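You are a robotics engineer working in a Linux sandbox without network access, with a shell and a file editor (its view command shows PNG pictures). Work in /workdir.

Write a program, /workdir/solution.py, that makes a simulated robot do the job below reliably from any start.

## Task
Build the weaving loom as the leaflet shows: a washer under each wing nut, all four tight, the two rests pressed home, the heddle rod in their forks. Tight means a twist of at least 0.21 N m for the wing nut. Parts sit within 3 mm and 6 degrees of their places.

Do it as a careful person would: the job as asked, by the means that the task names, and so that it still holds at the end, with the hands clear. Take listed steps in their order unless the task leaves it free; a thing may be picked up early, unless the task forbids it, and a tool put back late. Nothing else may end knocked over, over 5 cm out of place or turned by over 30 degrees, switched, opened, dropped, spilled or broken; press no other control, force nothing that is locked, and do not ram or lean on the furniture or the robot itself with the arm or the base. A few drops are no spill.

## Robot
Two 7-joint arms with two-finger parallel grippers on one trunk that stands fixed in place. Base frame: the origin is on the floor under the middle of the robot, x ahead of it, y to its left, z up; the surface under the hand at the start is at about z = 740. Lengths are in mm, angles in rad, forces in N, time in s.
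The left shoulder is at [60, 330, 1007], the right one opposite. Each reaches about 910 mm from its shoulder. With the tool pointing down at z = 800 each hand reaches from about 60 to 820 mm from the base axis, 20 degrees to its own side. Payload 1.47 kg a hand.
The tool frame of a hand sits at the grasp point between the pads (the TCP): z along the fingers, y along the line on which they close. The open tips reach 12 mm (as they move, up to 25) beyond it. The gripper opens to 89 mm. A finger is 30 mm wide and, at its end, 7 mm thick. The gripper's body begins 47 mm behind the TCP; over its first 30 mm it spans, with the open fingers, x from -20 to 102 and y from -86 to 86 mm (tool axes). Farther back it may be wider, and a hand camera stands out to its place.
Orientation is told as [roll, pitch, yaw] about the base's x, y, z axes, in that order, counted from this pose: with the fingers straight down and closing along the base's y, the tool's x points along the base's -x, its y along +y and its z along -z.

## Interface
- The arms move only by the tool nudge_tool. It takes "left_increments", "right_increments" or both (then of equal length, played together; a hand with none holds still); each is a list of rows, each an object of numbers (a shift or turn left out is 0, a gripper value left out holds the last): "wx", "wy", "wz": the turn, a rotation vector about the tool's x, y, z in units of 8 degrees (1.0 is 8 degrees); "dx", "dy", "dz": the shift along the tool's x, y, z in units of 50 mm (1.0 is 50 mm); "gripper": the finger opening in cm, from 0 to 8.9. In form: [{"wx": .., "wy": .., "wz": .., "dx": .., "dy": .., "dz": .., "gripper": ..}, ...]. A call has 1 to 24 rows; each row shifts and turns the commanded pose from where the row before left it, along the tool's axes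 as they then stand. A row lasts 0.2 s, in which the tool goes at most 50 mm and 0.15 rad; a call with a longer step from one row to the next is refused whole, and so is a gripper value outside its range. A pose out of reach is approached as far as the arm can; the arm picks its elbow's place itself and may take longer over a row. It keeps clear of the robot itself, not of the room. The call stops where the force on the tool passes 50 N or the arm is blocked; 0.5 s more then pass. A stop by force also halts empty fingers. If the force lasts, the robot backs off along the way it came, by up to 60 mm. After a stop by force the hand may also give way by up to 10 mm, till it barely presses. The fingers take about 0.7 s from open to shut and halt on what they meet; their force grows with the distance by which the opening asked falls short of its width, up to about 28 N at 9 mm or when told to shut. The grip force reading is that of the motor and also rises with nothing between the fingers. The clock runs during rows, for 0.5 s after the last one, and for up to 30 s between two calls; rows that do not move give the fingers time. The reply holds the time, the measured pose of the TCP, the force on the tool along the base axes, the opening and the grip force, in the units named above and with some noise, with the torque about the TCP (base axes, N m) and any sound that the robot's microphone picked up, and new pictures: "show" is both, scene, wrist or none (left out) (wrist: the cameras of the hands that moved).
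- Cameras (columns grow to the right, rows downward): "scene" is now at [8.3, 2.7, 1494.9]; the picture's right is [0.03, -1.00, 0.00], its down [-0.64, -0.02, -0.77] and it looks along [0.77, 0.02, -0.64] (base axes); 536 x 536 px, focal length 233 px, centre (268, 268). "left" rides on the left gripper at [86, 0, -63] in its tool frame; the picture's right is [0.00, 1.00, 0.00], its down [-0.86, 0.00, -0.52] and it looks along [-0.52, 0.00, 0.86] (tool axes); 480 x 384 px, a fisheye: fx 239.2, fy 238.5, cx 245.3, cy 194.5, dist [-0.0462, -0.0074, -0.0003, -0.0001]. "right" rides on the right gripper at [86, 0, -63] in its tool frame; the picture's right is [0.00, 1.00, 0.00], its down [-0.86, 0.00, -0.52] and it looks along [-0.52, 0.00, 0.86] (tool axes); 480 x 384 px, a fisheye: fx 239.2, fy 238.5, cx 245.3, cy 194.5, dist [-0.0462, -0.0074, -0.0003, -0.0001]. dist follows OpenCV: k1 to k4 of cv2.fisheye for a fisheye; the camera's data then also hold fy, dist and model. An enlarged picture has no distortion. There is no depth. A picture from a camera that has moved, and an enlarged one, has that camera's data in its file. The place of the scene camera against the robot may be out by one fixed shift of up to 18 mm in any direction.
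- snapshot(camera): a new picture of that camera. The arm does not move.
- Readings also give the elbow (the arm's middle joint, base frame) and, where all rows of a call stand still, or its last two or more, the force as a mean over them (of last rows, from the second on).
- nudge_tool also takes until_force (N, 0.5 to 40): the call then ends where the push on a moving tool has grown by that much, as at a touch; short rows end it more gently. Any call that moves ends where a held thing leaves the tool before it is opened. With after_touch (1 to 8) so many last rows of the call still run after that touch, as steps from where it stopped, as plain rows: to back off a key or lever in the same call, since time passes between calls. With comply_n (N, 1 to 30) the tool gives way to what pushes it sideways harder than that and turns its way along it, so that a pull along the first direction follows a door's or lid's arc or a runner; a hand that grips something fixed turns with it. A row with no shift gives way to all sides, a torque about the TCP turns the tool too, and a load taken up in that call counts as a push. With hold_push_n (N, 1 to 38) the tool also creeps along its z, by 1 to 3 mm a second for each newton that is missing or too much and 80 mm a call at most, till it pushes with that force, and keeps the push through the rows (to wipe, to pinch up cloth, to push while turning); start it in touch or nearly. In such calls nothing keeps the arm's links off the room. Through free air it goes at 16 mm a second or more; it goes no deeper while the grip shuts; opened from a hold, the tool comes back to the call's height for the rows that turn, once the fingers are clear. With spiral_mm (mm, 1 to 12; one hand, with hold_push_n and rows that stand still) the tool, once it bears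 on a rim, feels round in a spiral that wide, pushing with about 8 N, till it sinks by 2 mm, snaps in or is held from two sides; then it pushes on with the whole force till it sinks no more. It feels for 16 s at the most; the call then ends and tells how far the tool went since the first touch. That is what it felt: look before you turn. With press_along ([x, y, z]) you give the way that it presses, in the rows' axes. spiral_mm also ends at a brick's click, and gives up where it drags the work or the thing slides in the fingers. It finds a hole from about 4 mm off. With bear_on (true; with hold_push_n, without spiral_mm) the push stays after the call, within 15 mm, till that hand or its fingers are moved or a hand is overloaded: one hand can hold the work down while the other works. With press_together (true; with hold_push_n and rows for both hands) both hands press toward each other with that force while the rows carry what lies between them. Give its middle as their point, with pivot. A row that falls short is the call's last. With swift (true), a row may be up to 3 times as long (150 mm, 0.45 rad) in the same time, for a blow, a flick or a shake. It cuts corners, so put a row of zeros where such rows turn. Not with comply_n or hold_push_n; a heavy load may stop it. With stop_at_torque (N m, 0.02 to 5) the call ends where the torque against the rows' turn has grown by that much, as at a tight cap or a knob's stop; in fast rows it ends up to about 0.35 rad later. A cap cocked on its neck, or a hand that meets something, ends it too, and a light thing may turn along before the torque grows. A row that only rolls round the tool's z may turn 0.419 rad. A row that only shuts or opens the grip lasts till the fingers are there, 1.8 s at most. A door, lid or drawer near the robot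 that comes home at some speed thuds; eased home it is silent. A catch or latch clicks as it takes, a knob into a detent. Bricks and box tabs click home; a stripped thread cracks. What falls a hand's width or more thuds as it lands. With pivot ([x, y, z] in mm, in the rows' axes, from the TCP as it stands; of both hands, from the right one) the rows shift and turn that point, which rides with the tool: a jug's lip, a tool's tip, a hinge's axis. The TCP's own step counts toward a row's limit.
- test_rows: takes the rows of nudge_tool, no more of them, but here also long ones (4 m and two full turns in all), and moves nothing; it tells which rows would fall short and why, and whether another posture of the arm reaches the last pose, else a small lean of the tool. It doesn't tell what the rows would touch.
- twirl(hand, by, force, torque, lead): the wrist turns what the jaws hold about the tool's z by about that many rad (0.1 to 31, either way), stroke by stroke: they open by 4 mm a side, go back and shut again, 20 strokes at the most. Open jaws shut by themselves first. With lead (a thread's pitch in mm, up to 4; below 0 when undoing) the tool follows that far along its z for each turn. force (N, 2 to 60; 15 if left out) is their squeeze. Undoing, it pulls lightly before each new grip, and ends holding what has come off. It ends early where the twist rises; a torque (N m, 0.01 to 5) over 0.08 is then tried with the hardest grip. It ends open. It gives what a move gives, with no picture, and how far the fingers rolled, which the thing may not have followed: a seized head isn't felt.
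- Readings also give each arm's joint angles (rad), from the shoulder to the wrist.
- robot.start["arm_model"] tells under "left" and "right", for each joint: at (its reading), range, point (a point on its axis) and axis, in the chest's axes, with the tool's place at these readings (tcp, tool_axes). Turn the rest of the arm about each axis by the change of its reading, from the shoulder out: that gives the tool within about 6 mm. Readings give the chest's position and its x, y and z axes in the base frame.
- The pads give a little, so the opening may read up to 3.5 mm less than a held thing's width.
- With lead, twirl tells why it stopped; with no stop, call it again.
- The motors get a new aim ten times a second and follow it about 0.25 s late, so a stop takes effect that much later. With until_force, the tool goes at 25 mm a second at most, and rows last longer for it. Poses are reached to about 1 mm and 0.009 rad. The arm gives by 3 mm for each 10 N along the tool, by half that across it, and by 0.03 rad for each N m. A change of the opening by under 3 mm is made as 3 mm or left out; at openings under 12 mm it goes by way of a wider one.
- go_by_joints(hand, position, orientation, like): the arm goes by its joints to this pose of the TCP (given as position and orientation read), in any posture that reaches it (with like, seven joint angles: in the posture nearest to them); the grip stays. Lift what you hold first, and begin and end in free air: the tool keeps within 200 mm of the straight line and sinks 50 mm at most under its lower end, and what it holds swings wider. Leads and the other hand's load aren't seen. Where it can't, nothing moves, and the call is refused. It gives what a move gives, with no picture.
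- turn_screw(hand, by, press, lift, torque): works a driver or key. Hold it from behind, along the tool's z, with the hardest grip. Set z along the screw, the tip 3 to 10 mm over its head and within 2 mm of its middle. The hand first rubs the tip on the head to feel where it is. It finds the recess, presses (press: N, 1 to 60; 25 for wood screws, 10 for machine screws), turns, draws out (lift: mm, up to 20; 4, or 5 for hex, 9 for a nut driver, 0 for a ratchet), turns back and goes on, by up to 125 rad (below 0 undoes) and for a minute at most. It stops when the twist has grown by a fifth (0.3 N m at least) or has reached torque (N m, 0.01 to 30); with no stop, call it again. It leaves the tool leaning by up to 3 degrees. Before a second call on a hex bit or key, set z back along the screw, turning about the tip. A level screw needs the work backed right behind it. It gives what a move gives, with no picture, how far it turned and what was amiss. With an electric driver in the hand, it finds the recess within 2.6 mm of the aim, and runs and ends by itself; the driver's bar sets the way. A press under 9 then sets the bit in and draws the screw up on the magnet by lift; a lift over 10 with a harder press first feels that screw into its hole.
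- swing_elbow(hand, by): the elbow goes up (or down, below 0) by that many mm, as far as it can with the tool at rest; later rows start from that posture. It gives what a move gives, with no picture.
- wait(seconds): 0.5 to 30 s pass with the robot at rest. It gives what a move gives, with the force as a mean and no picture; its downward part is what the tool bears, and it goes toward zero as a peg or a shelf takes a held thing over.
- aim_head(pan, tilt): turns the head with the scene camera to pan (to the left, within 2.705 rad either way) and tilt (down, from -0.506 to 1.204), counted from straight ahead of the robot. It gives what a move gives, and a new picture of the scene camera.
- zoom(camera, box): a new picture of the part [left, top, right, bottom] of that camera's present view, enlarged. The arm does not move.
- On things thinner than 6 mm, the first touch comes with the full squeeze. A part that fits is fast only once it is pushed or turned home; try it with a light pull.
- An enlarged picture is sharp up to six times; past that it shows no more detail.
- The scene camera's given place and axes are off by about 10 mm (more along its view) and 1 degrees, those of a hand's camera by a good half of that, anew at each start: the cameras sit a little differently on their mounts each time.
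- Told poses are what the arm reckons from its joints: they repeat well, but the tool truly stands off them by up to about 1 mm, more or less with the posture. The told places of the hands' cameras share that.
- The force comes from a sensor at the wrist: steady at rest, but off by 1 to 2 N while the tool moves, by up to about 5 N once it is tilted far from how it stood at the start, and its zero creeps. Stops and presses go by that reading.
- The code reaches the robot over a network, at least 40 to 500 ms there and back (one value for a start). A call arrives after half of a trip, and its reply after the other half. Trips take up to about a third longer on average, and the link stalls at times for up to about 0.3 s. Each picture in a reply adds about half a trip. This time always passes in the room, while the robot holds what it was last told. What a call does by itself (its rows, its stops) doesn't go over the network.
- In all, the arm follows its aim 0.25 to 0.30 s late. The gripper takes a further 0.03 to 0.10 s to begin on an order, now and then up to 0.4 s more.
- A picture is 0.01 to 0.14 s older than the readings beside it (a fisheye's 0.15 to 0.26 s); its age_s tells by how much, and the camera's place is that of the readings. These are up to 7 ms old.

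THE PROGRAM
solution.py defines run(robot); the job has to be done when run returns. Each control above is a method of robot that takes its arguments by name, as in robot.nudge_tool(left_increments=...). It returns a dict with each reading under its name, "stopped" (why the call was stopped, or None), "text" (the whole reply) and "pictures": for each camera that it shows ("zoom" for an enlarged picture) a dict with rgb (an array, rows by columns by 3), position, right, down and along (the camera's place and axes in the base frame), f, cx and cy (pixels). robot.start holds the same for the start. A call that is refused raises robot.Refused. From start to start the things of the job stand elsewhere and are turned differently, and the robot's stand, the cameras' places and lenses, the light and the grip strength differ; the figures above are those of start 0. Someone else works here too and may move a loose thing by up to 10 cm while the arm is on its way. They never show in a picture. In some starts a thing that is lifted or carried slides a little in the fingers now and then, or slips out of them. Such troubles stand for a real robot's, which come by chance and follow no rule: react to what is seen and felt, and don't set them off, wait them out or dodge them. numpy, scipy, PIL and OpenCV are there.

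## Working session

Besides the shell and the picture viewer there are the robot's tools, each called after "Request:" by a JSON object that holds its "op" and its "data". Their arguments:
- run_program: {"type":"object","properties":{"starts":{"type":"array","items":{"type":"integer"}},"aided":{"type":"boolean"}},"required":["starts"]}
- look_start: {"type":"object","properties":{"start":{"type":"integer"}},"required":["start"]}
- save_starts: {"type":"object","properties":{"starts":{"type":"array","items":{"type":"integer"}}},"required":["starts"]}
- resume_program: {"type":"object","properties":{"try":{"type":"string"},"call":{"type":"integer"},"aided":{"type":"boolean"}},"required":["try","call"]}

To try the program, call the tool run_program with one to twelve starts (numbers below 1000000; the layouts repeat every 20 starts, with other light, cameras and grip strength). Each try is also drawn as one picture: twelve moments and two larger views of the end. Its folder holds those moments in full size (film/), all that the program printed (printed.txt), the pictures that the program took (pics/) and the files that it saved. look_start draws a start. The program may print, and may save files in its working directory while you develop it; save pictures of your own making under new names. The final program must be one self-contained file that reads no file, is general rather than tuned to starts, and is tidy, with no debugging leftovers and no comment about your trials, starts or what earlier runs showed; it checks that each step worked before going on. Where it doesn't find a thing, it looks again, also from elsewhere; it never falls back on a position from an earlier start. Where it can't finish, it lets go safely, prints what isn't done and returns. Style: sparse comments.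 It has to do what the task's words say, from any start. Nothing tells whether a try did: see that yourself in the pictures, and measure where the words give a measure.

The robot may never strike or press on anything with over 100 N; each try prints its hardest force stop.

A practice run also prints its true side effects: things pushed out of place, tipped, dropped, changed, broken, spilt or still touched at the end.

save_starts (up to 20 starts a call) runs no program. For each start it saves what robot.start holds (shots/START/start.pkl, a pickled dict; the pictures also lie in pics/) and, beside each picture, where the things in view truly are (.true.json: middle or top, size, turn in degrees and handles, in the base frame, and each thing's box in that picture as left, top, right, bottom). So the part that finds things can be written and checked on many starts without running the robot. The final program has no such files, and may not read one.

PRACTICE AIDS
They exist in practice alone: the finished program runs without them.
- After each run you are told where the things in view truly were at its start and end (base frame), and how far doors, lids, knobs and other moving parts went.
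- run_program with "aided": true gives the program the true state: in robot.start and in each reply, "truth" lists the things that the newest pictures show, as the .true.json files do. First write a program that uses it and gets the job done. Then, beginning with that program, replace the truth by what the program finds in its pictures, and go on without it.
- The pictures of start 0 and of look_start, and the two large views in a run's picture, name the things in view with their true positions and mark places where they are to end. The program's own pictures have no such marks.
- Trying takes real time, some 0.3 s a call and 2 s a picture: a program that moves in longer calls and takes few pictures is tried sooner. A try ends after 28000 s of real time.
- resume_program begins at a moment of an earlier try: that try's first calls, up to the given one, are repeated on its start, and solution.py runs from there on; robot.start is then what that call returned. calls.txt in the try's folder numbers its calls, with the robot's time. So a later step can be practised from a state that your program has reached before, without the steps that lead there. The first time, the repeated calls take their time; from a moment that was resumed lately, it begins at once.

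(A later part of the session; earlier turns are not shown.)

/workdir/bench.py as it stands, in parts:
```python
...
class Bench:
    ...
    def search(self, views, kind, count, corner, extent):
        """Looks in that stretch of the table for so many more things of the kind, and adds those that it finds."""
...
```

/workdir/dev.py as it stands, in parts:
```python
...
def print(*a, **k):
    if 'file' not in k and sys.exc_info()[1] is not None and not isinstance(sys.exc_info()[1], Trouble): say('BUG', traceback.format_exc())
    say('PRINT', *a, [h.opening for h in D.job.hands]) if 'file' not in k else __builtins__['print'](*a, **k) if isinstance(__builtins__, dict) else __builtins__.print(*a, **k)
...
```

```bash
cd /workdir && grep -E "STEP|audit|rail" tmp/dry/10.log | cut -c1-170 | head -24; grep audit tmp/dry/[123].log | head -5
```

```text
   0.0 #0 STEP begin r0
   0.0 #0 STEP lay_rail r0
  10.1 #0 inspect v0 l <rail [719. 199. 749.] yaw 65.0 tilt 0.0> d [0. 0. 0. 0. 0. 0.] met 0.00
  30.4 #0  inspect v0 l <rail [726.1 228.5 749. ] yaw 90.0 tilt 0.0> d [-1.5  0.   2.  -0.  -0.   0. ] met 0.00
  30.4 #0 STEP lay_rail r0
  36.4 #0 inspect v0 l <rail [538. 267. 749.] yaw 93.0 tilt 0.0> d [0. 0. 0. 0. 0. 0.] met 0.00
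  53.6 #0  inspect v0 l <rail [542.1 231.  749. ] yaw 90.0 tilt 0.0> d [-1.5  0.   2.  -0.  -0.   0. ] met 0.00
  53.6 #0 STEP check r1
  68.2 #0 audit [] built 2 [[0.1, 2.5], [0.1, 2.5]]
  68.2 #0 STEP lay_beam 0 r1
  96.3 #0 STEP lay_beam 1 r1
 127.5 #0 STEP put_washer 0 r1
 155.8 #0 STEP put_washer 2 r2
 186.0 #0 STEP put_washer 1 r3
 216.6 #0 STEP put_washer 3 r6
 252.9 #0 STEP check r10
 272.6 #0 audit [] built 8 [[0.0, 2.5], [0.0, 2.5]]
 272.6 #0 STEP start_nut 0 r10
 330.0 #0 STEP start_nut 0 r13
 442.2 #0 STEP check r13
 456.0 #0 audit [] built 9 [[0.0, 2.5], [0.0, 2.5]]
 456.0 #0 STEP square r13
 483.2 #0 STEP check r13
 497.0 #0 audit [] built 9 [[0.0, -0.0], [-0.0, -0.0]]
tmp/dry/1.log:  85.3 #0 audit [] built 2 [[-0.1, 5.5], [-0.1, 5.5]]
tmp/dry/2.log:  76.7 #0 audit [] built 2 [[0.1, 2.5], [0.1, 2.5]]
tmp/dry/3.log:  79.5 #0 audit [] built 2 [[-0.1, 2.6], [-0.1, 2.6]]
tmp/dry/3.log: 189.7 #0 audit [] built 4 [[0.0, 2.6], [0.0, 2.6]]
tmp/dry/3.log: 320.3 #0  audit [] built 7 [[0.0, 2.6], [0.0, 2.6]]
```

Request:
{"op": "run_program", "data": {"starts": [302,305,310,318,301,303,307,312,314,963,964,965]}}

```text
start 302: the program ran to its end; ended at 795 s after 559 calls; force stops 0; side effects: none; picture: runs/035_start302/film.png
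truly, at the start (base frame, mm): loom rail middle [703.0, 205.0, 773.0], turned -134.0 degrees; warp beam middle [609.0, 435.0, 761.0], turned 0.0 degrees; warp beam middle [539.0, 526.0, 761.0], turned -153.0 degrees; steel washer middle [519.0, -75.0, 758.0], turned -90.0 degrees; steel washer middle [579.0, -75.0, 758.0], turned -90.0 degrees; heddle rod middle [629.0, -17.0, 760.0], turned -90.0 degrees; heddle rest middle [569.0, -253.0, 757.0], turned -81.0 degrees; heddle rest middle [719.0, -219.0, 757.0], turned 34.0 degrees; wing nut middle [505.0, -239.0, 755.0], turned -16.0 degrees; wing nut middle [648.0, -246.0, 754.0], turned 71.0 degrees; wing nut middle [574.0, -143.0, 754.0], turned 73.0 degrees; loom rail middle [510.0, 265.0, 773.0], turned 105.0 degrees; work board middle [639.0, 170.0, 751.0], turned -90.0 degrees
truly, at the end (base frame, mm): loom rail middle [677.0, 196.0, 773.0], turned -93.0 degrees; warp beam middle [579.0, 82.0, 781.0], turned -3.0 degrees; warp beam middle [591.0, 318.0, 781.0], turned 177.0 degrees; steel washer middle [682.0, 314.0, 786.0], turned -87.0 degrees; steel washer middle [499.0, 323.0, 786.0], turned -90.0 degrees; heddle rod middle [629.0, -17.0, 760.0], turned -90.0 degrees; heddle rest middle [569.0, -253.0, 757.0], turned -81.0 degrees; heddle rest middle [719.0, -219.0, 757.0], turned 34.0 degrees; wing nut middle [505.0, -239.0, 755.0], turned -16.0 degrees; wing nut middle [648.0, -246.0, 754.0], turned 71.0 degrees; wing nut middle [574.0, -143.0, 754.0], turned 73.0 degrees; loom rail middle [493.0, 204.0, 773.0], turned 87.0 degrees; pompom kit box middle [294.0, -609.0, 758.0], turned 3.0 degrees; label feeder middle [535.0, -664.0, 777.0], turned -90.0 degrees; yarn skein middle [299.0, -699.0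, 759.0], turned 4.0 degrees; pin tin middle [429.0, -789.0, 757.0], turned -90.0 degrees
left:

start 305: the program ran to its end; ended at 905 s after 558 calls; force stops 0; side effects: none; picture: runs/035_start305/film.png
truly, at the start (base frame, mm): loom rail middle [689.0, 315.0, 773.0], turned 0.0 degrees; warp beam middle [659.0, 385.0, 761.0], turned 0.0 degrees; warp beam middle [613.0, 486.0, 761.0], turned -169.0 degrees; steel washer middle [569.0, -125.0, 758.0], turned -90.0 degrees; steel washer middle [629.0, -125.0, 758.0], turned -90.0 degrees; steel washer middle [689.0, -125.0, 758.0], turned -90.0 degrees; heddle rod middle [679.0, -67.0, 760.0], turned -90.0 degrees; heddle rest middle [715.0, -191.0, 757.0], turned -155.0 degrees; heddle rest middle [778.0, -294.0, 757.0], turned 147.0 degrees; wing nut middle [672.0, -294.0, 755.0], turned 164.0 degrees; wing nut middle [553.0, -215.0, 754.0], turned -102.0 degrees; wing nut middle [626.0, -224.0, 754.0], turned -177.0 degrees; wing nut middle [757.0, -242.0, 754.0], turned 118.0 degrees; loom rail middle [541.0, 101.0, 773.0], turned -169.0 degrees; work board middle [689.0, 120.0, 751.0], turned -90.0 degrees
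truly, at the end (base frame, mm): loom rail middle [722.0, 218.0, 773.0], turned 89.0 degrees; warp beam middle [626.0, 102.0, 781.0], turned -2.0 degrees; warp beam middle [633.0, 339.0, 781.0], turned 179.0 degrees; steel washer middle [724.0, 336.0, 786.0], turned -83.0 degrees; steel washer middle [540.0, 341.0, 786.0], turned -61.0 degrees; steel washer middle [535.0, 104.0, 786.0], turned -84.0 degrees; heddle rod middle [679.0, -67.0, 760.0], turned -90.0 degrees; heddle rest middle [715.0, -191.0, 757.0], turned -155.0 degrees; heddle rest middle [778.0, -294.0, 757.0], turned 147.0 degrees; wing nut middle [672.0, -294.0, 755.0], turned 164.0 degrees; wing nut middle [553.0, -215.0, 754.0], turned -102.0 degrees; wing nut middle [724.0, 336.0, 795.0], turned -95.0 degrees; wing nut middle [757.0, -242.0, 754.0], turned 118.0 degrees; loom rail middle [537.0, 222.0, 773.0], turned -91.0 degrees; work board middle [689.0, 120.0, 751.0], turned -90.0 degrees; pompom kit box middle [344.0, -659.0, 758.0], turned 3.0 degrees
CRASH RuntimeError: dev time limit

start 310: the program ran to its end; ended at 901 s after 636 calls; force stops 0; side effects: none; picture: runs/035_start310/film.png
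truly, at the start (base frame, mm): loom rail middle [719.0, 199.0, 773.0], turned -115.0 degrees; warp beam middle [635.0, 471.0, 761.0], turned 177.0 degrees; warp beam middle [637.0, 589.0, 761.0], turned 152.0 degrees; steel washer middle [569.0, -75.0, 758.0], turned -90.0 degrees; heddle rod middle [679.0, -17.0, 760.0], turned -90.0 degrees; heddle rest middle [686.0, -263.0, 757.0], turned -48.0 degrees; heddle rest middle [585.0, -252.0, 757.0], turned 90.0 degrees; wing nut middle [756.0, -252.0, 754.0], turned -149.0 degrees; wing nut middle [606.0, -162.0, 754.0], turned 179.0 degrees; wing nut middle [607.0, -125.0, 754.0], turned 65.0 degrees; wing nut middle [653.0, -210.0, 754.0], turned 112.0 degrees; loom rail middle [538.0, 267.0, 773.0], turned -87.0 degrees
truly, at the end (base frame, mm): loom rail middle [725.0, 238.0, 773.0], turned 89.0 degrees; warp beam middle [631.0, 122.0, 781.0], turned 179.0 degrees; warp beam middle [636.0, 357.0, 781.0], turned 179.0 degrees; steel washer middle [544.0, 359.0, 786.0], turned -88.0 degrees; heddle rod middle [679.0, -17.0, 760.0], turned -90.0 degrees; heddle rest middle [686.0, -263.0, 757.0], turned -48.0 degrees; heddle rest middle [585.0, -252.0, 757.0], turned 90.0 degrees; wing nut middle [756.0, -252.0, 754.0], turned -149.0 degrees; wing nut middle [379.0, -8.0, 746.0], turned 163.0 degrees; wing nut middle [727.0, 356.0, 795.0], turned 91.0 degrees; wing nut middle [653.0, -210.0, 754.0], turned 112.0 degrees; loom rail middle [542.0, 241.0, 773.0], turned 89.0 degrees; pompom kit box middle [344.0, -609.0, 758.0], turned 3.0 degrees; yarn skein middle [349.0, -699.0, 759.0], turned 4.0 degrees; label feeder middle [585.0, -664.0, 777.0], turned -90.0 degrees; yarn skein middle [349.0, -784.0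, 759.0], turned 1.0 degrees
left:

start 318: the program ran to its end; ended at 912 s after 535 calls; force stops 0; side effects: none; picture: runs/035_start318/film.png
truly, at the start (base frame, mm): loom rail middle [689.0, 315.0, 773.0], turned 0.0 degrees; warp beam middle [689.0, 543.0, 761.0], turned -18.0 degrees; warp beam middle [673.0, 426.0, 761.0], turned -5.0 degrees; steel washer middle [569.0, -125.0, 758.0], turned -90.0 degrees; steel washer middle [629.0, -125.0, 758.0], turned -90.0 degrees; heddle rod middle [679.0, -67.0, 760.0], turned -90.0 degrees; heddle rest middle [620.0, -230.0, 757.0], turned -24.0 degrees; heddle rest middle [779.0, -228.0, 757.0], turned -25.0 degrees; wing nut middle [537.0, -228.0, 755.0], turned -24.0 degrees; wing nut middle [633.0, -308.0, 755.0], turned 30.0 degrees; wing nut middle [583.0, -179.0, 754.0], turned 180.0 degrees; loom rail middle [555.0, 66.0, 773.0], turned -3.0 degrees
truly, at the end (base frame, mm): loom rail middle [727.0, 239.0, 773.0], turned 89.0 degrees; warp beam middle [638.0, 359.0, 781.0], turned -1.0 degrees; warp beam middle [633.0, 123.0, 781.0], turned -1.0 degrees; steel washer middle [547.0, 361.0, 786.0], turned -63.0 degrees; heddle rod middle [679.0, -67.0, 760.0], turned -90.0 degrees; heddle rest middle [620.0, -230.0, 757.0], turned -24.0 degrees; heddle rest middle [779.0, -228.0, 757.0], turned -25.0 degrees; wing nut middle [537.0, -228.0, 755.0], turned -24.0 degrees; wing nut middle [730.0, 357.0, 795.0], turned 85.0 degrees; wing nut middle [583.0, -179.0, 754.0], turned 180.0 degrees; loom rail middle [544.0, 243.0, 773.0], turned 89.0 degrees; pompom kit box middle [344.0, -659.0, 758.0], turned 3.0 degrees; yarn skein middle [349.0, -749.0, 759.0], turned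 4.0 degrees; label feeder middle [585.0, -714.0, 777.0], turned -90.0 degrees; yarn skein middle [349.0, -834.0, 759.0], turned 1.0 degrees; pin tin middle [479.0, -839.0, 757.0], turned -90.0 degrees
left:

start 301: the program ran to its end; ended at 836 s after 535 calls; force stops 0; side effects: none; picture: runs/035_start301/film.png
truly, at the start (base frame, mm): loom rail middle [700.0, 263.0, 773.0], turned 101.0 degrees; warp beam middle [609.0, 435.0, 761.0], turned 0.0 degrees; warp beam middle [701.0, 524.0, 761.0], turned -18.0 degrees; steel washer middle [519.0, -75.0, 758.0], turned -90.0 degrees; steel washer middle [579.0, -75.0, 758.0], turned -90.0 degrees; steel washer middle [639.0, -75.0, 758.0], turned -90.0 degrees; heddle rod middle [629.0, -17.0, 760.0], turned -90.0 degrees; heddle rest middle [725.0, -162.0, 757.0], turned 20.0 degrees; heddle rest middle [716.0, -280.0, 755.0], turned -111.0 degrees; wing nut middle [493.0, -158.0, 755.0], turned -165.0 degrees; wing nut middle [564.0, -120.0, 754.0], turned -49.0 degrees; wing nut middle [539.0, -165.0, 754.0], turned 164.0 degrees; wing nut middle [592.0, -198.0, 754.0], turned 139.0 degrees; loom rail middle [505.0, 141.0, 773.0], turned 58.0 degrees; work board middle [639.0, 170.0, 751.0], turned -90.0 degrees
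truly, at the end (base frame, mm): loom rail middle [674.0, 201.0, 773.0], turned -91.0 degrees; warp beam middle [581.0, 85.0, 781.0], turned -1.0 degrees; warp beam middle [584.0, 321.0, 781.0], turned -1.0 degrees; steel washer middle [492.0, 323.0, 786.0], turned -89.0 degrees; steel washer middle [675.0, 319.0, 786.0], turned -96.0 degrees; heddle rod middle [629.0, -17.0, 760.0], turned -90.0 degrees; heddle rest middle [725.0, -162.0, 757.0], turned 20.0 degrees; heddle rest middle [716.0, -281.0, 755.0], turned -110.0 degrees; wing nut middle [492.0, -159.0, 755.0], turned -165.0 degrees; wing nut middle [675.0, 319.0, 795.0], turned -97.0 degrees; wing nut middle [539.0, -165.0, 754.0], turned 164.0 degrees; wing nut middle [592.0, -198.0, 754.0], turned 139.0 degrees; loom rail middle [491.0, 205.0, 773.0], turned 89.0 degrees; pompom kit box middle [294.0, -609.0, 758.0], turned 3.0 degrees; label feeder middle [535.0, -664.0, 777.0], turned -90.0 degrees; yarn skein middle [299.0, -699.0, 759.0], turned 4.0 degrees
left:

start 303: the program ran to its end; ended at 869 s after 534 calls; force stops 0; side effects: none; picture: runs/035_start303/film.png
truly, at the start (base frame, mm): loom rail middle [766.0, 282.0, 773.0], turned -126.0 degrees; warp beam middle [659.0, 435.0, 761.0], turned 0.0 degrees; warp beam middle [702.0, 522.0, 761.0], turned -170.0 degrees; steel washer middle [569.0, -75.0, 758.0], turned -90.0 degrees; heddle rod middle [679.0, -17.0, 760.0], turned -90.0 degrees; heddle rest middle [745.0, -212.0, 757.0], turned -7.0 degrees; heddle rest middle [686.0, -170.0, 757.0], turned -111.0 degrees; wing nut middle [618.0, -292.0, 746.0], turned 16.0 degrees; wing nut middle [727.0, -259.0, 754.0], turned -118.0 degrees; wing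 nut middle [550.0, -141.0, 754.0], turned 115.0 degrees; wing nut middle [780.0, -121.0, 754.0], turned -138.0 degrees; loom rail middle [570.0, 215.0, 773.0], turned 61.0 degrees; work board middle [689.0, 170.0, 751.0], turned -90.0 degrees
truly, at the end (base frame, mm): loom rail middle [725.0, 227.0, 773.0], turned 88.0 degrees; warp beam middle [637.0, 349.0, 781.0], turned -2.0 degrees; warp beam middle [630.0, 112.0, 781.0], turned 178.0 degrees; steel washer middle [729.0, 345.0, 786.0], turned -87.0 degrees; steel washer middle [545.0, 352.0, 786.0], turned -90.0 degrees; heddle rod middle [679.0, -17.0, 760.0], turned -90.0 degrees; heddle rest middle [745.0, -212.0, 757.0], turned -7.0 degrees; heddle rest middle [686.0, -170.0, 757.0], turned -111.0 degrees; wing nut middle [618.0, -292.0, 746.0], turned 16.0 degrees; wing nut middle [727.0, -259.0, 754.0], turned -118.0 degrees; wing nut middle [729.0, 345.0, 795.0], turned -115.0 degrees; loom rail middle [542.0, 233.0, 773.0], turned -92.0 degrees; pompom kit box middle [344.0, -609.0, 758.0], turned 3.0 degrees; yarn skein middle [349.0, -699.0, 759.0], turned 4.0 degrees; label feeder middle [585.0, -664.0, 777.0], turned -90.0 degrees; yarn skein middle [349.0, -784.0, 759.0], turned 1.0 degrees
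left:

start 307: the program ran to its end; ended at 993 s after 645 calls; force stops 0; side effects: none; picture: runs/035_start307/film.png
truly, at the start (base frame, mm): loom rail middle [622.0, 230.0, 773.0], turned 91.0 degrees; warp beam middle [655.0, 586.0, 761.0], turned -7.0 degrees; warp beam middle [675.0, 461.0, 761.0], turned -37.0 degrees; steel washer middle [519.0, -75.0, 758.0], turned -90.0 degrees; steel washer middle [579.0, -75.0, 758.0], turned -90.0 degrees; steel washer middle [639.0, -75.0, 758.0], turned -90.0 degrees; heddle rod middle [629.0, -17.0, 760.0], turned -90.0 degrees; heddle rest middle [608.0, -267.0, 757.0], turned 167.0 degrees; heddle rest middle [607.0, -235.0, 774.0], turned 167.0 degrees; wing nut middle [664.0, -278.0, 747.0], turned -99.0 degrees; wing nut middle [746.0, -116.0, 755.0], turned -30.0 degrees; wing nut middle [731.0, -185.0, 754.0], turned -126.0 degrees; wing nut middle [706.0, -233.0, 754.0], turned -86.0 degrees; loom rail middle [468.0, 177.0, 773.0], turned -136.0 degrees; work board middle [639.0, 170.0, 751.0], turned -90.0 degrees
truly, at the end (base frame, mm): loom rail middle [674.0, 207.0, 773.0], turned -90.0 degrees; warp beam middle [582.0, 325.0, 781.0], turned 0.0 degrees; warp beam middle [582.0, 89.0, 781.0], turned 0.0 degrees; steel washer middle [490.0, 325.0, 786.0], turned -78.0 degrees; steel washer middle [674.0, 326.0, 786.0], turned -81.0 degrees; steel washer middle [674.0, 90.0, 786.0], turned -85.0 degrees; heddle rod middle [629.0, -17.0, 760.0], turned -90.0 degrees; heddle rest middle [608.0, -268.0, 757.0], turned 167.0 degrees; heddle rest middle [607.0, -236.0, 773.0], turned 167.0 degrees; wing nut middle [664.0, -278.0, 747.0], turned -98.0 degrees; wing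 nut middle [203.0, -25.0, 746.0], turned 108.0 degrees; wing nut middle [706.0, -233.0, 754.0], turned -86.0 degrees; loom rail middle [490.0, 206.0, 773.0], turned -90.0 degrees; pompom kit box middle [294.0, -609.0, 758.0], turned 3.0 degrees; label feeder middle [535.0, -664.0, 777.0], turned -90.0 degrees; yarn skein middle [299.0, -699.0, 759.0], turned 4.0 degrees
left:

start 312: the program ran to its end; ended at 794 s after 568 calls; force stops 0; side effects: none; picture: runs/035_start312/film.png
truly, at the start (base frame, mm): loom rail middle [639.0, 265.0, 773.0], turned 0.0 degrees; warp beam middle [641.0, 331.0, 761.0], turned 9.0 degrees; warp beam middle [564.0, 488.0, 761.0], turned 86.0 degrees; steel washer middle [519.0, -175.0, 758.0], turned -90.0 degrees; steel washer middle [579.0, -175.0, 758.0], turned -90.0 degrees; steel washer middle [639.0, -175.0, 758.0], turned -90.0 degrees; heddle rod middle [629.0, -117.0, 760.0], turned -90.0 degrees; heddle rest middle [523.0, -261.0, 757.0], turned 161.0 degrees; heddle rest middle [617.0, -352.0, 757.0], turned 58.0 degrees; wing nut middle [718.0, -269.0, 755.0], turned -125.0 degrees; wing nut middle [739.0, -209.0, 754.0], turned -133.0 degrees; wing nut middle [607.0, -294.0, 754.0], turned -101.0 degrees; wing nut middle [696.0, -357.0, 754.0], turned -126.0 degrees; loom rail middle [509.0, 65.0, 773.0], turned 123.0 degrees; work board middle [639.0, 70.0, 751.0], turned -90.0 degrees
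truly, at the end (base frame, mm): loom rail middle [678.0, 97.0, 773.0], turned -92.0 degrees; warp beam middle [590.0, 219.0, 781.0], turned -2.0 degrees; warp beam middle [582.0, -17.0, 781.0], turned 178.0 degrees; steel washer middle [681.0, 215.0, 786.0], turned -100.0 degrees; steel washer middle [490.0, -14.0, 786.0], turned -88.0 degrees; steel washer middle [498.0, 223.0, 786.0], turned -89.0 degrees; heddle rod middle [629.0, -117.0, 760.0], turned -90.0 degrees; heddle rest middle [523.0, -261.0, 757.0], turned 161.0 degrees; heddle rest middle [617.0, -352.0, 757.0], turned 58.0 degrees; wing nut middle [719.0, -269.0, 755.0], turned -125.0 degrees; wing nut middle [607.0, -294.0, 754.0], turned -101.0 degrees; wing nut middle [696.0, -357.0, 754.0], turned -126.0 degrees; loom rail middle [494.0, 104.0, 773.0], turned 88.0 degrees; pompom kit box middle [294.0, -709.0, 758.0], turned 3.0 degrees; label feeder middle [535.0, -764.0, 777.0], turned -90.0 degrees; yarn skein middle [299.0, -799.0, 759.0], turned 4.0 degrees
left:

start 314: the program ran to its end; ended at 1066 s after 612 calls; force stops 0; side effects: loom nut3 is still touched; picture: runs/035_start314/film.png
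truly, at the start (base frame, mm): loom rail middle [677.0, 62.0, 773.0], turned -80.0 degrees; warp beam middle [609.0, 235.0, 761.0], turned 0.0 degrees; warp beam middle [657.0, 372.0, 761.0], turned -32.0 degrees; steel washer middle [519.0, -275.0, 758.0], turned -90.0 degrees; steel washer middle [579.0, -275.0, 758.0], turned -90.0 degrees; steel washer middle [639.0, -275.0, 758.0], turned -90.0 degrees; heddle rod middle [629.0, -217.0, 760.0], turned -90.0 degrees; heddle rest middle [529.0, -458.0, 757.0], turned 5.0 degrees; heddle rest middle [590.0, -413.0, 757.0], turned 156.0 degrees; wing nut middle [744.0, -389.0, 755.0], turned -37.0 degrees; wing nut middle [574.0, -325.0, 754.0], turned -162.0 degrees; wing nut middle [678.0, -325.0, 754.0], turned -124.0 degrees; wing nut middle [692.0, -434.0, 754.0], turned 49.0 degrees; loom rail middle [481.0, 32.0, 773.0], turned -26.0 degrees; work board middle [639.0, -30.0, 751.0], turned -90.0 degrees
truly, at the end (base frame, mm): loom rail middle [677.0, 0.0, 773.0], turned -92.0 degrees; warp beam middle [588.0, 120.0, 782.0], turned -1.0 degrees; warp beam middle [582.0, -116.0, 781.0], turned -1.0 degrees; steel washer middle [490.0, -115.0, 786.0], turned -89.0 degrees; steel washer middle [673.0, -118.0, 786.0], turned -120.0 degrees; steel washer middle [679.0, 118.0, 786.0], turned -54.0 degrees; heddle rod middle [629.0, -217.0, 760.0], turned -90.0 degrees; heddle rest middle [529.0, -458.0, 757.0], turned 5.0 degrees; heddle rest middle [590.0, -413.0, 757.0], turned 156.0 degrees; wing nut middle [744.0, -389.0, 755.0], turned -37.0 degrees; wing nut middle [574.0, -325.0, 754.0], turned -162.0 degrees; wing nut middle [678.0, -325.0, 754.0], turned -124.0 degrees; wing nut middle [680.0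, 118.0, 796.0], turned -62.0 degrees; loom rail middle [493.0, 3.0, 773.0], turned -91.0 degrees; work board middle [639.0, -30.0, 751.0], turned -90.0 degrees; leaflet middle [922.0, -30.0, 873.0], turned -90.0 degrees
CRASH RuntimeError: dev time limit

start 963: the program ran to its end; ended at 1241 s after 812 calls; force stops 0; side effects: none; picture: runs/035_start963/film.png
truly, at the start (base frame, mm): loom rail middle [766.0, 282.0, 773.0], turned -126.0 degrees; warp beam middle [659.0, 435.0, 761.0], turned 0.0 degrees; warp beam middle [702.0, 522.0, 761.0], turned -170.0 degrees; steel washer middle [569.0, -75.0, 758.0], turned -90.0 degrees; steel washer middle [629.0, -75.0, 758.0], turned -90.0 degrees; heddle rod middle [679.0, -17.0, 760.0], turned -90.0 degrees; heddle rest middle [745.0, -212.0, 757.0], turned -7.0 degrees; heddle rest middle [686.0, -170.0, 757.0], turned -111.0 degrees; wing nut middle [618.0, -292.0, 746.0], turned 16.0 degrees; wing nut middle [727.0, -259.0, 754.0], turned -118.0 degrees; wing nut middle [550.0, -141.0, 754.0], turned 115.0 degrees; wing nut middle [780.0, -121.0, 754.0], turned -138.0 degrees; loom rail middle [570.0, 215.0, 773.0], turned 61.0 degrees; pompom kit box middle [344.0, -609.0, 758.0], turned 3.0 degrees; yarn skein middle [349.0, -699.0, 759.0], turned 4.0 degrees; yarn skein middle [349.0, -784.0, 759.0], turned 1.0 degrees
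truly, at the end (base frame, mm): loom rail middle [726.0, 276.0, 773.0], turned 90.0 degrees; warp beam middle [633.0, 398.0, 781.0], turned -2.0 degrees; warp beam middle [633.0, 162.0, 781.0], turned 178.0 degrees; steel washer middle [725.0, 394.0, 786.0], turned 70.0 degrees; steel washer middle [725.0, 158.0, 786.0], turned -8.0 degrees; steel washer middle [499.0, 378.0, 741.0], turned -33.0 degrees; heddle rod middle [679.0, -17.0, 760.0], turned -90.0 degrees; heddle rest middle [745.0, -212.0, 757.0], turned -7.0 degrees; heddle rest middle [686.0, -170.0, 757.0], turned -111.0 degrees; wing nut middle [618.0, -292.0, 746.0], turned 16.0 degrees; wing nut middle [727.0, -259.0, 754.0], turned -118.0 degrees; wing nut middle [550.0, -141.0, 754.0], turned 115.0 degrees; loom rail middle [541.0, 283.0, 773.0], turned -90.0 degrees; pompom kit box middle [344.0, -609.0, 758.0], turned 3.0 degrees; yarn skein middle [349.0, -699.0, 759.0], turned 4.0 degrees; label feeder middle [585.0, -664.0, 777.0], turned -90.0 degrees
0 13 0 ok at 436; 3 0 12.5 ok at 630; 1 -12 4 ok at 833; 2 9 -9 failed at 1241;

start 964: the program ran to its end; ended at 971 s after 568 calls; force stops 0; side effects: none; picture: runs/035_start964/film.png
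truly, at the start (base frame, mm): loom rail middle [691.0, 200.0, 773.0], turned 65.0 degrees; warp beam middle [548.0, 437.0, 761.0], turned 7.0 degrees; warp beam middle [647.0, 590.0, 761.0], turned 11.0 degrees; steel washer middle [519.0, -75.0, 758.0], turned -90.0 degrees; steel washer middle [579.0, -75.0, 758.0], turned -90.0 degrees; heddle rod middle [629.0, -17.0, 760.0], turned -90.0 degrees; heddle rest middle [573.0, -138.0, 757.0], turned 159.0 degrees; heddle rest middle [636.0, -283.0, 753.0], turned -170.0 degrees; wing nut middle [520.0, -189.0, 755.0], turned -175.0 degrees; wing nut middle [508.0, -262.0, 754.0], turned 131.0 degrees; wing nut middle [691.0, -251.0, 754.0], turned 41.0 degrees; wing nut middle [564.0, -259.0, 755.0], turned 95.0 degrees; loom rail middle [544.0, 170.0, 773.0], turned -90.0 degrees; work board middle [639.0, 170.0, 751.0], turned -90.0 degrees
truly, at the end (base frame, mm): loom rail middle [674.0, 189.0, 773.0], turned 87.0 degrees; warp beam middle [576.0, 79.0, 781.0], turned -5.0 degrees; warp beam middle [588.0, 315.0, 781.0], turned -5.0 degrees; steel washer middle [484.0, 87.0, 786.0], turned -126.0 degrees; steel washer middle [667.0, 87.0, 778.0], turned -5.0 degrees; heddle rod middle [629.0, -17.0, 760.0], turned -90.0 degrees; heddle rest middle [573.0, -138.0, 757.0], turned 159.0 degrees; heddle rest middle [636.0, -283.0, 753.0], turned -171.0 degrees; wing nut middle [520.0, -189.0, 755.0], turned -175.0 degrees; wing nut middle [509.0, -262.0, 754.0], turned 131.0 degrees; wing nut middle [691.0, -251.0, 754.0], turned 41.0 degrees; wing nut middle [565.0, -259.0, 755.0], turned 95.0 degrees; loom rail middle [490.0, 205.0, 773.0], turned -93.0 degrees; pompom kit box middle [294.0, -609.0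, 758.0], turned 3.0 degrees; label feeder middle [535.0, -664.0, 777.0], turned -90.0 degrees; yarn skein middle [299.0, -699.0, 759.0], turned 4.0 degrees
3 9 9 ok at 697; 1 0 -12.5 ok at 931; CRASH RuntimeError: dev time limit

start 965: the program ran to its end; ended at 1010 s after 791 calls; force stops 0; side effects: none; picture: runs/035_start965/film.png
truly, at the start (base frame, mm): loom rail middle [689.0, 315.0, 773.0], turned 0.0 degrees; warp beam middle [659.0, 385.0, 761.0], turned 0.0 degrees; warp beam middle [613.0, 486.0, 761.0], turned -169.0 degrees; steel washer middle [569.0, -125.0, 758.0], turned -90.0 degrees; steel washer middle [629.0, -125.0, 758.0], turned -90.0 degrees; heddle rod middle [679.0, -67.0, 760.0], turned -90.0 degrees; heddle rest middle [715.0, -191.0, 757.0], turned -155.0 degrees; heddle rest middle [778.0, -294.0, 757.0], turned 147.0 degrees; wing nut middle [672.0, -294.0, 755.0], turned 164.0 degrees; wing nut middle [553.0, -215.0, 754.0], turned -102.0 degrees; wing nut middle [626.0, -224.0, 754.0], turned -177.0 degrees; wing nut middle [757.0, -242.0, 754.0], turned 118.0 degrees; loom rail middle [541.0, 101.0, 773.0], turned -169.0 degrees; pompom kit box middle [344.0, -659.0, 758.0], turned 3.0 degrees; yarn skein middle [349.0, -749.0, 759.0], turned 4.0 degrees; yarn skein middle [349.0, -834.0, 759.0], turned 1.0 degrees
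truly, at the end (base frame, mm): loom rail middle [717.0, 211.0, 773.0], turned -90.0 degrees; warp beam middle [625.0, 93.0, 781.0], turned -1.0 degrees; warp beam middle [624.0, 331.0, 781.0], turned 179.0 degrees; steel washer middle [533.0, 95.0, 786.0], turned -72.0 degrees; steel washer middle [716.0, 329.0, 786.0], turned -36.0 degrees; steel washer middle [532.0, 332.0, 786.0], turned 46.0 degrees; heddle rod middle [679.0, -67.0, 760.0], turned -90.0 degrees; heddle rest middle [715.0, -191.0, 757.0], turned -155.0 degrees; heddle rest middle [778.0, -294.0, 757.0], turned 147.0 degrees; wing nut middle [672.0, -294.0, 755.0], turned 164.0 degrees; wing nut middle [553.0, -215.0, 754.0], turned -102.0 degrees; wing nut middle [626.0, -224.0, 754.0], turned -177.0 degrees; wing nut middle [757.0, -242.0, 754.0], turned 118.0 degrees; loom rail middle [533.0, 213.0, 773.0], turned 90.0 degrees; pompom kit box middle [344.0, -659.0, 758.0], turned 3.0 degrees; yarn skein middle [349.0, -749.0, 759.0], turned 4.0 degrees
left:
```

```bash
cd /workdir; for d in runs/035_start3*; do echo -n "$(basename $d | cut -c10-) "; grep -E "STEP (start_nut|screw_on|square|cycle)|audit|PRINT|END" $d/dev.log | python3 -c "
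import sys,re
o=[]
for l in sys.stdin:
    if 'STEP' in l: o.append({'start_nut':'N','screw_on':'T','square':'SQ','cycle':'C'+l.split()[4]}[l.split()[3]]+(l.split()[-1] if 'screw' in l or 'start_nut' in l else ''))
    elif 'PRINT' in l: o.append('<'+l.split('PRINT')[1].split('[')[0].strip()[:45]+'>')
    elif 'END' in l: o.append(l.split('END')[1].strip())
    else:
        m=re.search(r'built (\d+) (\[\[.*\]\])',l)
        if m: a=eval(m.group(2)); o.append(f'{m.group(1)}:{(a[0][1]+a[1][1])/2:.1f}')
print(*o)"; done
```

```text
301 <lay rail 1: a rail is not where it was> 2:5.7 8:5.7 Nr1981 Nr2304 9:2.3 SQ 9:1.6 Tr3865 <Wing nut 1 is tight at 0.47 N m.> 9:1.6 real 4122 cpu 94
302 2:4.3 8:5.8 Nr1540 Nr1794 9:-2.3 SQ 9:-1.2 C-4 9:-2.8 SQ 9:-0.5 Tr3784 <Wing nut 1 is tight at 0.40 N m.> 9:-0.0 real 4010 cpu 98
303 2:5.1 8:3.9 Nr1885 Nr2111 9:0.2 C4 9:2.0 SQ 9:0.0 Tr3909 <Wing nut 1 is tight at 0.38 N m.> 9:0.8 real 4153 cpu 74
305 2:3.2 8:4.2 Nr1930 Nr2193 9:0.4 C4 9:3.6 SQ 9:-1.8 SQ 9:0.2 Tr4313 <Wing nut 1 is tight at 0.40 N m.> real 4502 cpu 94
307 2:5.0 8:4.6 Nr1674 <screw on wing nut 1: a wing nut has slipped o> 8:5.4 Nr2043 Nr2322 9:2.2 SQ 9:1.5 C4 9:4.8 SQ 9:-0.4 Tr4186 <Wing nut 1 is tight at 0.41 N m.> 9:-1.0 real 4419 cpu 112
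310 2:3.7 <put on washer 4: a washer has slid in the fin> 7:3.9 8:3.5 Nr2026 Nr2269 <screw on wing nut 1: a wing nut has slipped o> 8:3.3 Nr2431 Nr2656 9:-0.7 Tr3670 <Wing nut 1 is tight at 0.38 N m.> 9:-1.4 real 3829 cpu 112
312 2:3.3 8:3.5 Nr1607 Nr1817 9:-0.9 C-4 9:-4.8 SQ 9:-3.4 SQ 9:0.9 Tr3961 <Wing nut 1 is tight at 0.42 N m.> 9:1.1 real 4198 cpu 79
314 2:4.4 <lay beam 2: a beam has slipped out of the han> 3:3.8 <put on washer 2: a washer has slipped out of > 6:4.6 8:3.0 Nr2832 Nr3080 9:-2.8 SQ real 4517 cpu 108
318 2:3.8 8:4.4 Nr2093 Nr2391 9:1.4 C-4 9:-2.6 SQ 9:0.6 Tr4236 <Wing nut 1 is tight at 0.44 N m.> 9:-0.4 real 4465 cpu 81
```

```bash
cd /workdir && for s in 963 964 965; do echo == $s; grep -E "SCENE|FLATS|RESULT|PRINT|flat v|edge_out|slide_frame|BUG|END| clasp <.*w16" runs/035_start$s/dev.log | cut -c1-125; done
```

```text
== 963
 277.5 #199 SCENE 0 13 0 ok
 317.1 #236 FLATS [105. 117.  36.]
 336.5 #239 flat v92 [735.  347.4 785.1] d [-0.3  0.8  0.2] edge 6.2 board [0. 0.] met 1.00
 336.5 #239 edge_out <washer [735.  347.4 784.3] yaw 0.0 tilt 0.0>
 358.6 #253  flat v93 [735.1 333.6 785.1] d [ 0.3 -0.   0. ] edge 1.3 board [0. 0.] met 1.00
 358.6 #253 edge_out <washer [735.1 333.6 784.3] yaw -91.2 tilt 0.0>
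 365.9 #255  clasp <[735. 334. 786.] left c5.9 w16+16 p0/r-0->p0 [568. -75. 757.]>
 436.5 #303 RESULT 0 13 0 ok
 470.4 #322 SCENE 3 0 12.5 ok
 513.1 #362 FLATS [ -93. -124.   36.]
 532.5 #365 flat v128 [538.9 103.  785.1] d [-0.1 -1.   0.2] edge 202.7 board [0. 0.] met 1.00
 532.5 #365 edge_out <washer [538.9 103.  784.3] yaw 0.0 tilt 0.0>
 561.7 #382  flat v129 [539.2 102.6 785. ] d [ 0.6  1.  -0.1] edge 1.5 board [0. 0.] met 1.00
 561.7 #382 edge_out <washer [539.2 102.6 784.2] yaw -91.2 tilt 0.0>
 568.2 #384  clasp <[539. 103. 785.] right c5.8 w16+16 p-0/r-0->p0 [568. -75. 757.]>
 630.4 #426 RESULT 3 0 12.5 ok
 673.4 #449 SCENE 1 -12 4 ok
 716.8 #486 FLATS [  78. -125.   36.]
 738.3 #489 flat v164 [709.6 103.8 785.1] d [-0.6 -1.1  0.2] edge 31.6 board [0. 0.] met 1.00
 738.3 #489 edge_out <washer [709.6 103.8 784.3] yaw 0.0 tilt 0.0>
 758.7 #502  flat v165 [709.6  98.5 785.2] d [0.8 0.3 0. ] edge 1.6 board [0. 0.] met 1.00
 758.7 #502 edge_out <washer [709.6  98.5 784.4] yaw -91.4 tilt 0.0>
 769.8 #504  clasp <[710.  99. 786.] left c6.9 w16+6 p0/r-0->p0 [568. -75. 757.]>
 833.2 #547 RESULT 1 -12 4 ok
 863.3 #563 SCENE 2 9 -9 ok
 904.8 #600 FLATS [-101.  112.   36.]
 933.3 #603 flat v200 [529.7 342.3 785.1] d [-0.1  0.7  0.2] edge 211.2 board [0. 0.] met 1.00
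 933.3 #603 edge_out <washer [529.7 342.3 784.3] yaw 0.0 tilt 0.0>
 958.0 #620  flat v201 [531.6 340.7 785.1] d [ 2.2  1.  -0. ] edge 3.0 board [0. 0.] met 0.99
 958.0 #620 edge_out <washer [531.6 340.7 784.3] yaw -91.2 tilt 0.0>
 969.9 #622  clasp <[532. 341. 786.] left c7.3 w16+6 p0/r-0->p0 [568. -75. 757.]>
1001.4 #636 flat v203 [531.6 341.1 785.9] d [0. 0. 0.] edge 1.2 board [0. 0.] met 0.17
1001.4 #636 PRINT a washer is not where it was [88.7, 88.7]
1055.2 #675 PRINT a washer is not where it was [31.9, 88.7]
1112.2 #716 PRINT a washer is not where it was [31.9, 88.7]
1175.8 #757 slide_frame 45
1201.5 #774 PRINT a washer is not where it was [44.0, 88.7]
1240.7 #812 RESULT 2 9 -9 failed
1240.7 #812 END real 4460 cpu 237
== 964
 307.3 #197 SCENE 3 9 9 ok
 352.7 #234 FLATS [-102. -125.   36.]
 369.4 #237 flat v92 [482.2  73.3 785.6] d [1.  0.4 0.2] edge 211.6 board [0. 0.] met 1.00
 369.4 #237 edge_out <washer [482.2  73.3 784.8] yaw -0.1 tilt 0.0>
 396.2 #254  flat v93 [482.2  52.1 749.9] d [  7.8 -21.2 -35.7] edge 22.8 board [0. 0.] met 1.00
 396.2 #254 edge_out <washer [482.2  52.1 749.1] yaw 178.1 tilt 0.0>
 439.1 #275  flat v94 [681.4  19.7 750. ] d [-8.   0.4  0.1] edge 139.7 board [0. 0.] met 1.00
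 439.1 #275 edge_out <washer [681.4  19.7 749.2] yaw -135.1 tilt 0.0>
 469.7 #292  flat v95 [707.7  37.4 750.1] d [-1.1 -2.5  0. ] edge 136.8 board [0. 0.] met 1.00
 469.7 #292 edge_out <washer [707.7  37.4 749.3] yaw -135.1 tilt 0.0>
 517.6 #314  flat v96 [748.1 212.1 749.9] d [-0.9 -4.4 -0.1] edge 0.0 board [0. 0.] met 1.00
 517.6 #314 edge_out <washer [748.1 212.1 749.1] yaw -135.1 tilt 0.0>
 556.9 #334  flat v97 [711.9 355.9 750. ] d [ 1.7 -3.2  0. ] edge 262.1 board [0. 0.] met 1.00
 556.9 #334 edge_out <washer [711.9 355.9 749.2] yaw 134.9 tilt 0.0>
 598.5 #355  flat v98 [572.6 497.1 750. ] d [ 2.6 -0.8  0.1] edge 158.4 board [0. 0.] met 1.00
 598.5 #355 edge_out <washer [572.6 497.1 749.2] yaw 134.9 tilt 0.0>
 632.3 #372  flat v99 [473.3 598.1 750. ] d [ 2.4 -0.8  0. ] edge 16.9 board [-1.3  0.2] met 1.00
 632.3 #372 edge_out <washer [473.3 598.1 749.2] yaw 134.9 tilt 0.0>
 659.7 #388  flat v100 [462.9 606.2 750. ] d [ 1.1 -1.2 -0. ] edge 5.1 board [0.  0.4] met 1.00
 697.2 #413 RESULT 3 9 9 ok
 730.0 #428 SCENE 1 0 -12.5 ok
 776.8 #465 FLATS [  89. -101.   44.]
 803.3 #468 flat v131 [669.5  89.4 786. ] d [ 2.1 -4.1 -6.9] edge 18.7 board [0. 0.] met 1.00
 803.3 #468 edge_out <washer [669.5  89.4 785.2] yaw -0.1 tilt 0.0>
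 827.5 #483  flat v132 [668.9  91.  786. ] d [0. 0. 0.] edge 0.8 board [0. 0.] met 0.00
 827.5 #483 PRINT a washer is not where it was [42.0, 88.7]
 930.7 #548 RESULT 1 0 -12.5 ok
 964.5 #563 SCENE 2 13 3 ok
 969.5 #569 END real 4502 cpu 128
== 965
  96.0 #76 PRINT lay rail 1: something is in the way of the rail [32.0, 88.8]
 271.9 #219 PRINT lay beam 2: a beam is not where it was [43.9, 88.8]
 417.6 #345 FLATS [  9. 157.   1.]
 417.6 #345 slide_frame 38.91
 614.0 #485 PRINT put on washer 4: a washer is missing [23.7, 24.1]
 674.8 #530 flat v208 [634.6 365.5 749.8] d [0. 0. 0.] edge 234.1 board [0. 0.] met 1.00
 674.8 #530 PRINT put on washer 4: a washer is not where it was [88.8, 88.4]
 706.3 #567 PRINT put on washer 4: a washer is missing [88.8, 88.4]
 748.0 #603 slide_frame 45
 788.6 #623 PRINT put on washer 4: a washer is missing [43.9, 88.4]
 841.6 #664 flat v279 [635.3 365.6 749.9] d [0.7 0.1 0.1] edge 233.4 board [0. 0.] met 1.00
 841.6 #664 edge_out <washer [635.3 365.6 749.1] yaw -0.1 tilt 0.0>
 841.6 #664  slide_frame -79.49
 883.6 #699 flat v288 [635.3 365.8 749.9] d [-0.   0.2  0. ] edge 233.4 board [0. 0.] met 1.00
 883.6 #699 edge_out <washer [635.3 365.8 749.1] yaw -0.1 tilt 0.0>
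 921.4 #722  flat v289 [524.8 544.  749.9] d [ 5.1 -4.6 -0. ] edge 17.9 board [ 0.  -0.1] met 1.00
 921.4 #722 edge_out <washer [524.8 544.  749.1] yaw 134.9 tilt 0.0>
 938.3 #734  flat v290 [513.6 554.3 749.9] d [ 1.2 -1.4  0. ] edge 6.4 board [0.  0.1] met 1.00
 942.5 #738 edge_out <washer [514.  554.1 749. ] yaw 134.9 tilt 0.0>
 965.5 #756  flat v292 [512.1 555.5 749.8] d [-0.2 -1.   0. ] edge 4.0 board [ 0.3 -0.1] met 1.00
1009.6 #791 END real 4347 cpu 184
```

```bash
cd /workdir && sed -n '/^ 969.9/,$p' runs/035_start963/dev.log | grep -v "wing nut\|heddle\|<rail\|<beam\|gauge" | cut -c1-190 | head -70
```

```text
 969.9 #622  inspect v202 l <washer [531.6 341.1 785.1] yaw -91.2 tilt 0.0> d [-0.4  0.   0.8 -0.  -0.   0. ] met 1.00
 969.9 #622  clasp <[532. 341. 786.] left c7.3 w16+6 p0/r-0->p0 [568. -75. 757.]>
 979.1 #628   lower 0.40 miss [-0.15 -0.56] F [-1.  -0.7 -0.4] w 21.7
 986.1 #632 first_carry .. .. .. -> (None True) 10.2s
1001.4 #636 flat v203 [531.6 341.1 785.9] d [0. 0. 0.] edge 1.2 board [0. 0.] met 0.17
1001.4 #636 PRINT a washer is not where it was [88.7, 88.7]
1001.4 #636 survey
1015.1 #660  locate v204 [ 0.2 -1.4 -0.6  6.3]
1015.1 #660  refit v204 [-0.1  5.   0. ] 0.1 met 0.91
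1038.1 #672  refit v222 [0.1 0.3 0. ] 0.1 met 0.81
1038.1 #672  audit [] built 7 [[0.3, 5.7], [0.0, 5.7]]
1038.1 #672  stock board [688.42 170.51 749.    -0.     0.     0.01] [4.33 8.43 0.4  0.43 0.46 0.23] [  5.93   4.35 -10.35   0.87   0.29  -0.2 ]
1038.1 #672      <rest [ 744.  -198.5  758.9] yaw 173.1 tilt 92.9> False
1038.1 #672      <rest [ 696.4 -174.4  758.5] yaw 68.7 tilt 92.3> False
1038.1 #672 STEP put_washer 2 r3833
1038.1 #672 first_carry .. .. .. -> (<[500. 379. 750.] left c1.5 w18+14 p0/r0->p0 [540. 355. 791.]> True) 1.0s
1055.2 #675 inspect v226 l <washer [500.1 378.7 749. ] yaw 0.0 tilt 0.0> d [0. 0. 0. 0. 0. 0.] met 0.08
1055.2 #675 PRINT a washer is not where it was [31.9, 88.7]
1060.3 #677 survey
1074.6 #701  locate v227 [ 0.9 -0.8  0.2  2.7]
1074.6 #701  refit v227 [-1.2  2.2  0. ] -0.3 met 0.84
1099.7 #713  refit v245 [ 0.3 -0.3  0. ] 0.1 met 0.83
1099.7 #713  audit [] built 7 [[0.6, 5.7], [0.1, 5.7]]
1099.7 #713  stock board [688.42 170.51 749.    -0.     0.     0.01] [4.33 8.43 0.4  0.43 0.46 0.23] [  5.93   4.35 -10.35   0.87   0.29  -0.2 ]
1099.7 #713      <rest [ 745.2 -198.9  757. ] yaw 172.2 tilt 89.5> False
1099.7 #713      <rest [ 696.8 -173.9  758.7] yaw 68.7 tilt 92.6> False
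1099.7 #713 STEP put_washer 2 r3984
1099.7 #713 first_carry .. .. .. -> (<[501. 378. 750.] left c1.0 w18+14 p-0/r0->p0 [541. 355. 791.]> True) 0.4s
1112.2 #716 inspect v249 l <washer [501.3 377.8 749. ] yaw 0.0 tilt 0.0> d [0. 0. 0. 0. 0. 0.] met 0.09
1112.2 #716 PRINT a washer is not where it was [31.9, 88.7]
1117.0 #718 survey
1132.2 #742  locate v250 [-0.1  0.5 -0.3 -1.1]
1132.2 #742  refit v250 [-0.4 -1.   0. ] 0.2 met 0.95
1157.8 #754  refit v268 [ 0.8 -0.4  0. ] 0.2 met 0.67
1157.8 #754  audit [] built 7 [[0.1, 5.9], [-0.1, 5.9]]
1157.8 #754  stock board [688.42 170.51 749.    -0.     0.     0.01] [4.33 8.43 0.4  0.43 0.46 0.23] [  5.93   4.35 -10.35   0.87   0.29  -0.2 ]
1157.8 #754      <rest [ 696.6 -174.8  757.3] yaw 68.6 tilt 90.5> False
1157.8 #754      <rest [ 745.1 -199.5  757. ] yaw 171.9 tilt 89.0> False
1157.8 #754 STEP put_washer 2 r4134
1157.8 #754 first_carry .. .. .. -> (<[500. 377. 750.] left c1.5 w18+14 p-0/r0->p0 [540. 354. 792.]> True) 0.6s
1175.8 #757 inspect v272 l <washer [499.7 376.8 749. ] yaw 0.0 tilt 0.0> d [0. 0. 0. 0. 0. 0.] met 0.09
1175.8 #757 slide_frame 45
1181.9 #762   clasp <[633. 352. 781.] left c0.1 w30+14 p0/r0->p-0 [632. 351. 770.]>
1187.5 #764    lower 0.29 miss [0.58 0.37] F [-1.1 -0.9 -0.1] w 44.0
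1188.6 #765    grip 21 30.1
1188.6 #767   regard v275 l w 30.1 [ 0.1  0.  27.9] yaw -0.0 tilt 179.8 d [ 0.8 -0.  -0.2 -0.1 -0.4  0. ] met 0.96
1201.5 #774 PRINT a washer is not where it was [44.0, 88.7]
1202.7 #775 survey
1217.1 #800  locate v277 [ 0.  -0.8 -0.5  0.5]
1217.1 #800  refit v277 [ 0.2 -0.3  0. ] 0.6 met 0.87
1240.7 #812  refit v295 [0.3 1.1 0. ] 0.1 met 0.92
1240.7 #812  audit [] built 7 [[0.1, 6.7], [-0.7, 6.7]]
1240.7 #812  stock board [688.42 170.51 749.    -0.     0.     0.01] [4.33 8.43 0.4  0.43 0.46 0.23] [  5.93   4.35 -10.35   0.87   0.29  -0.2 ]
1240.7 #812      <rest [ 744.1 -198.8  758.7] yaw 173.1 tilt 92.5> False
1240.7 #812      <rest [ 696.4 -174.4  757.8] yaw 68.7 tilt 91.2> False
1240.7 #812 RESULT 2 9 -9 failed
1240.7 #812 END real 4460 cpu 237
```

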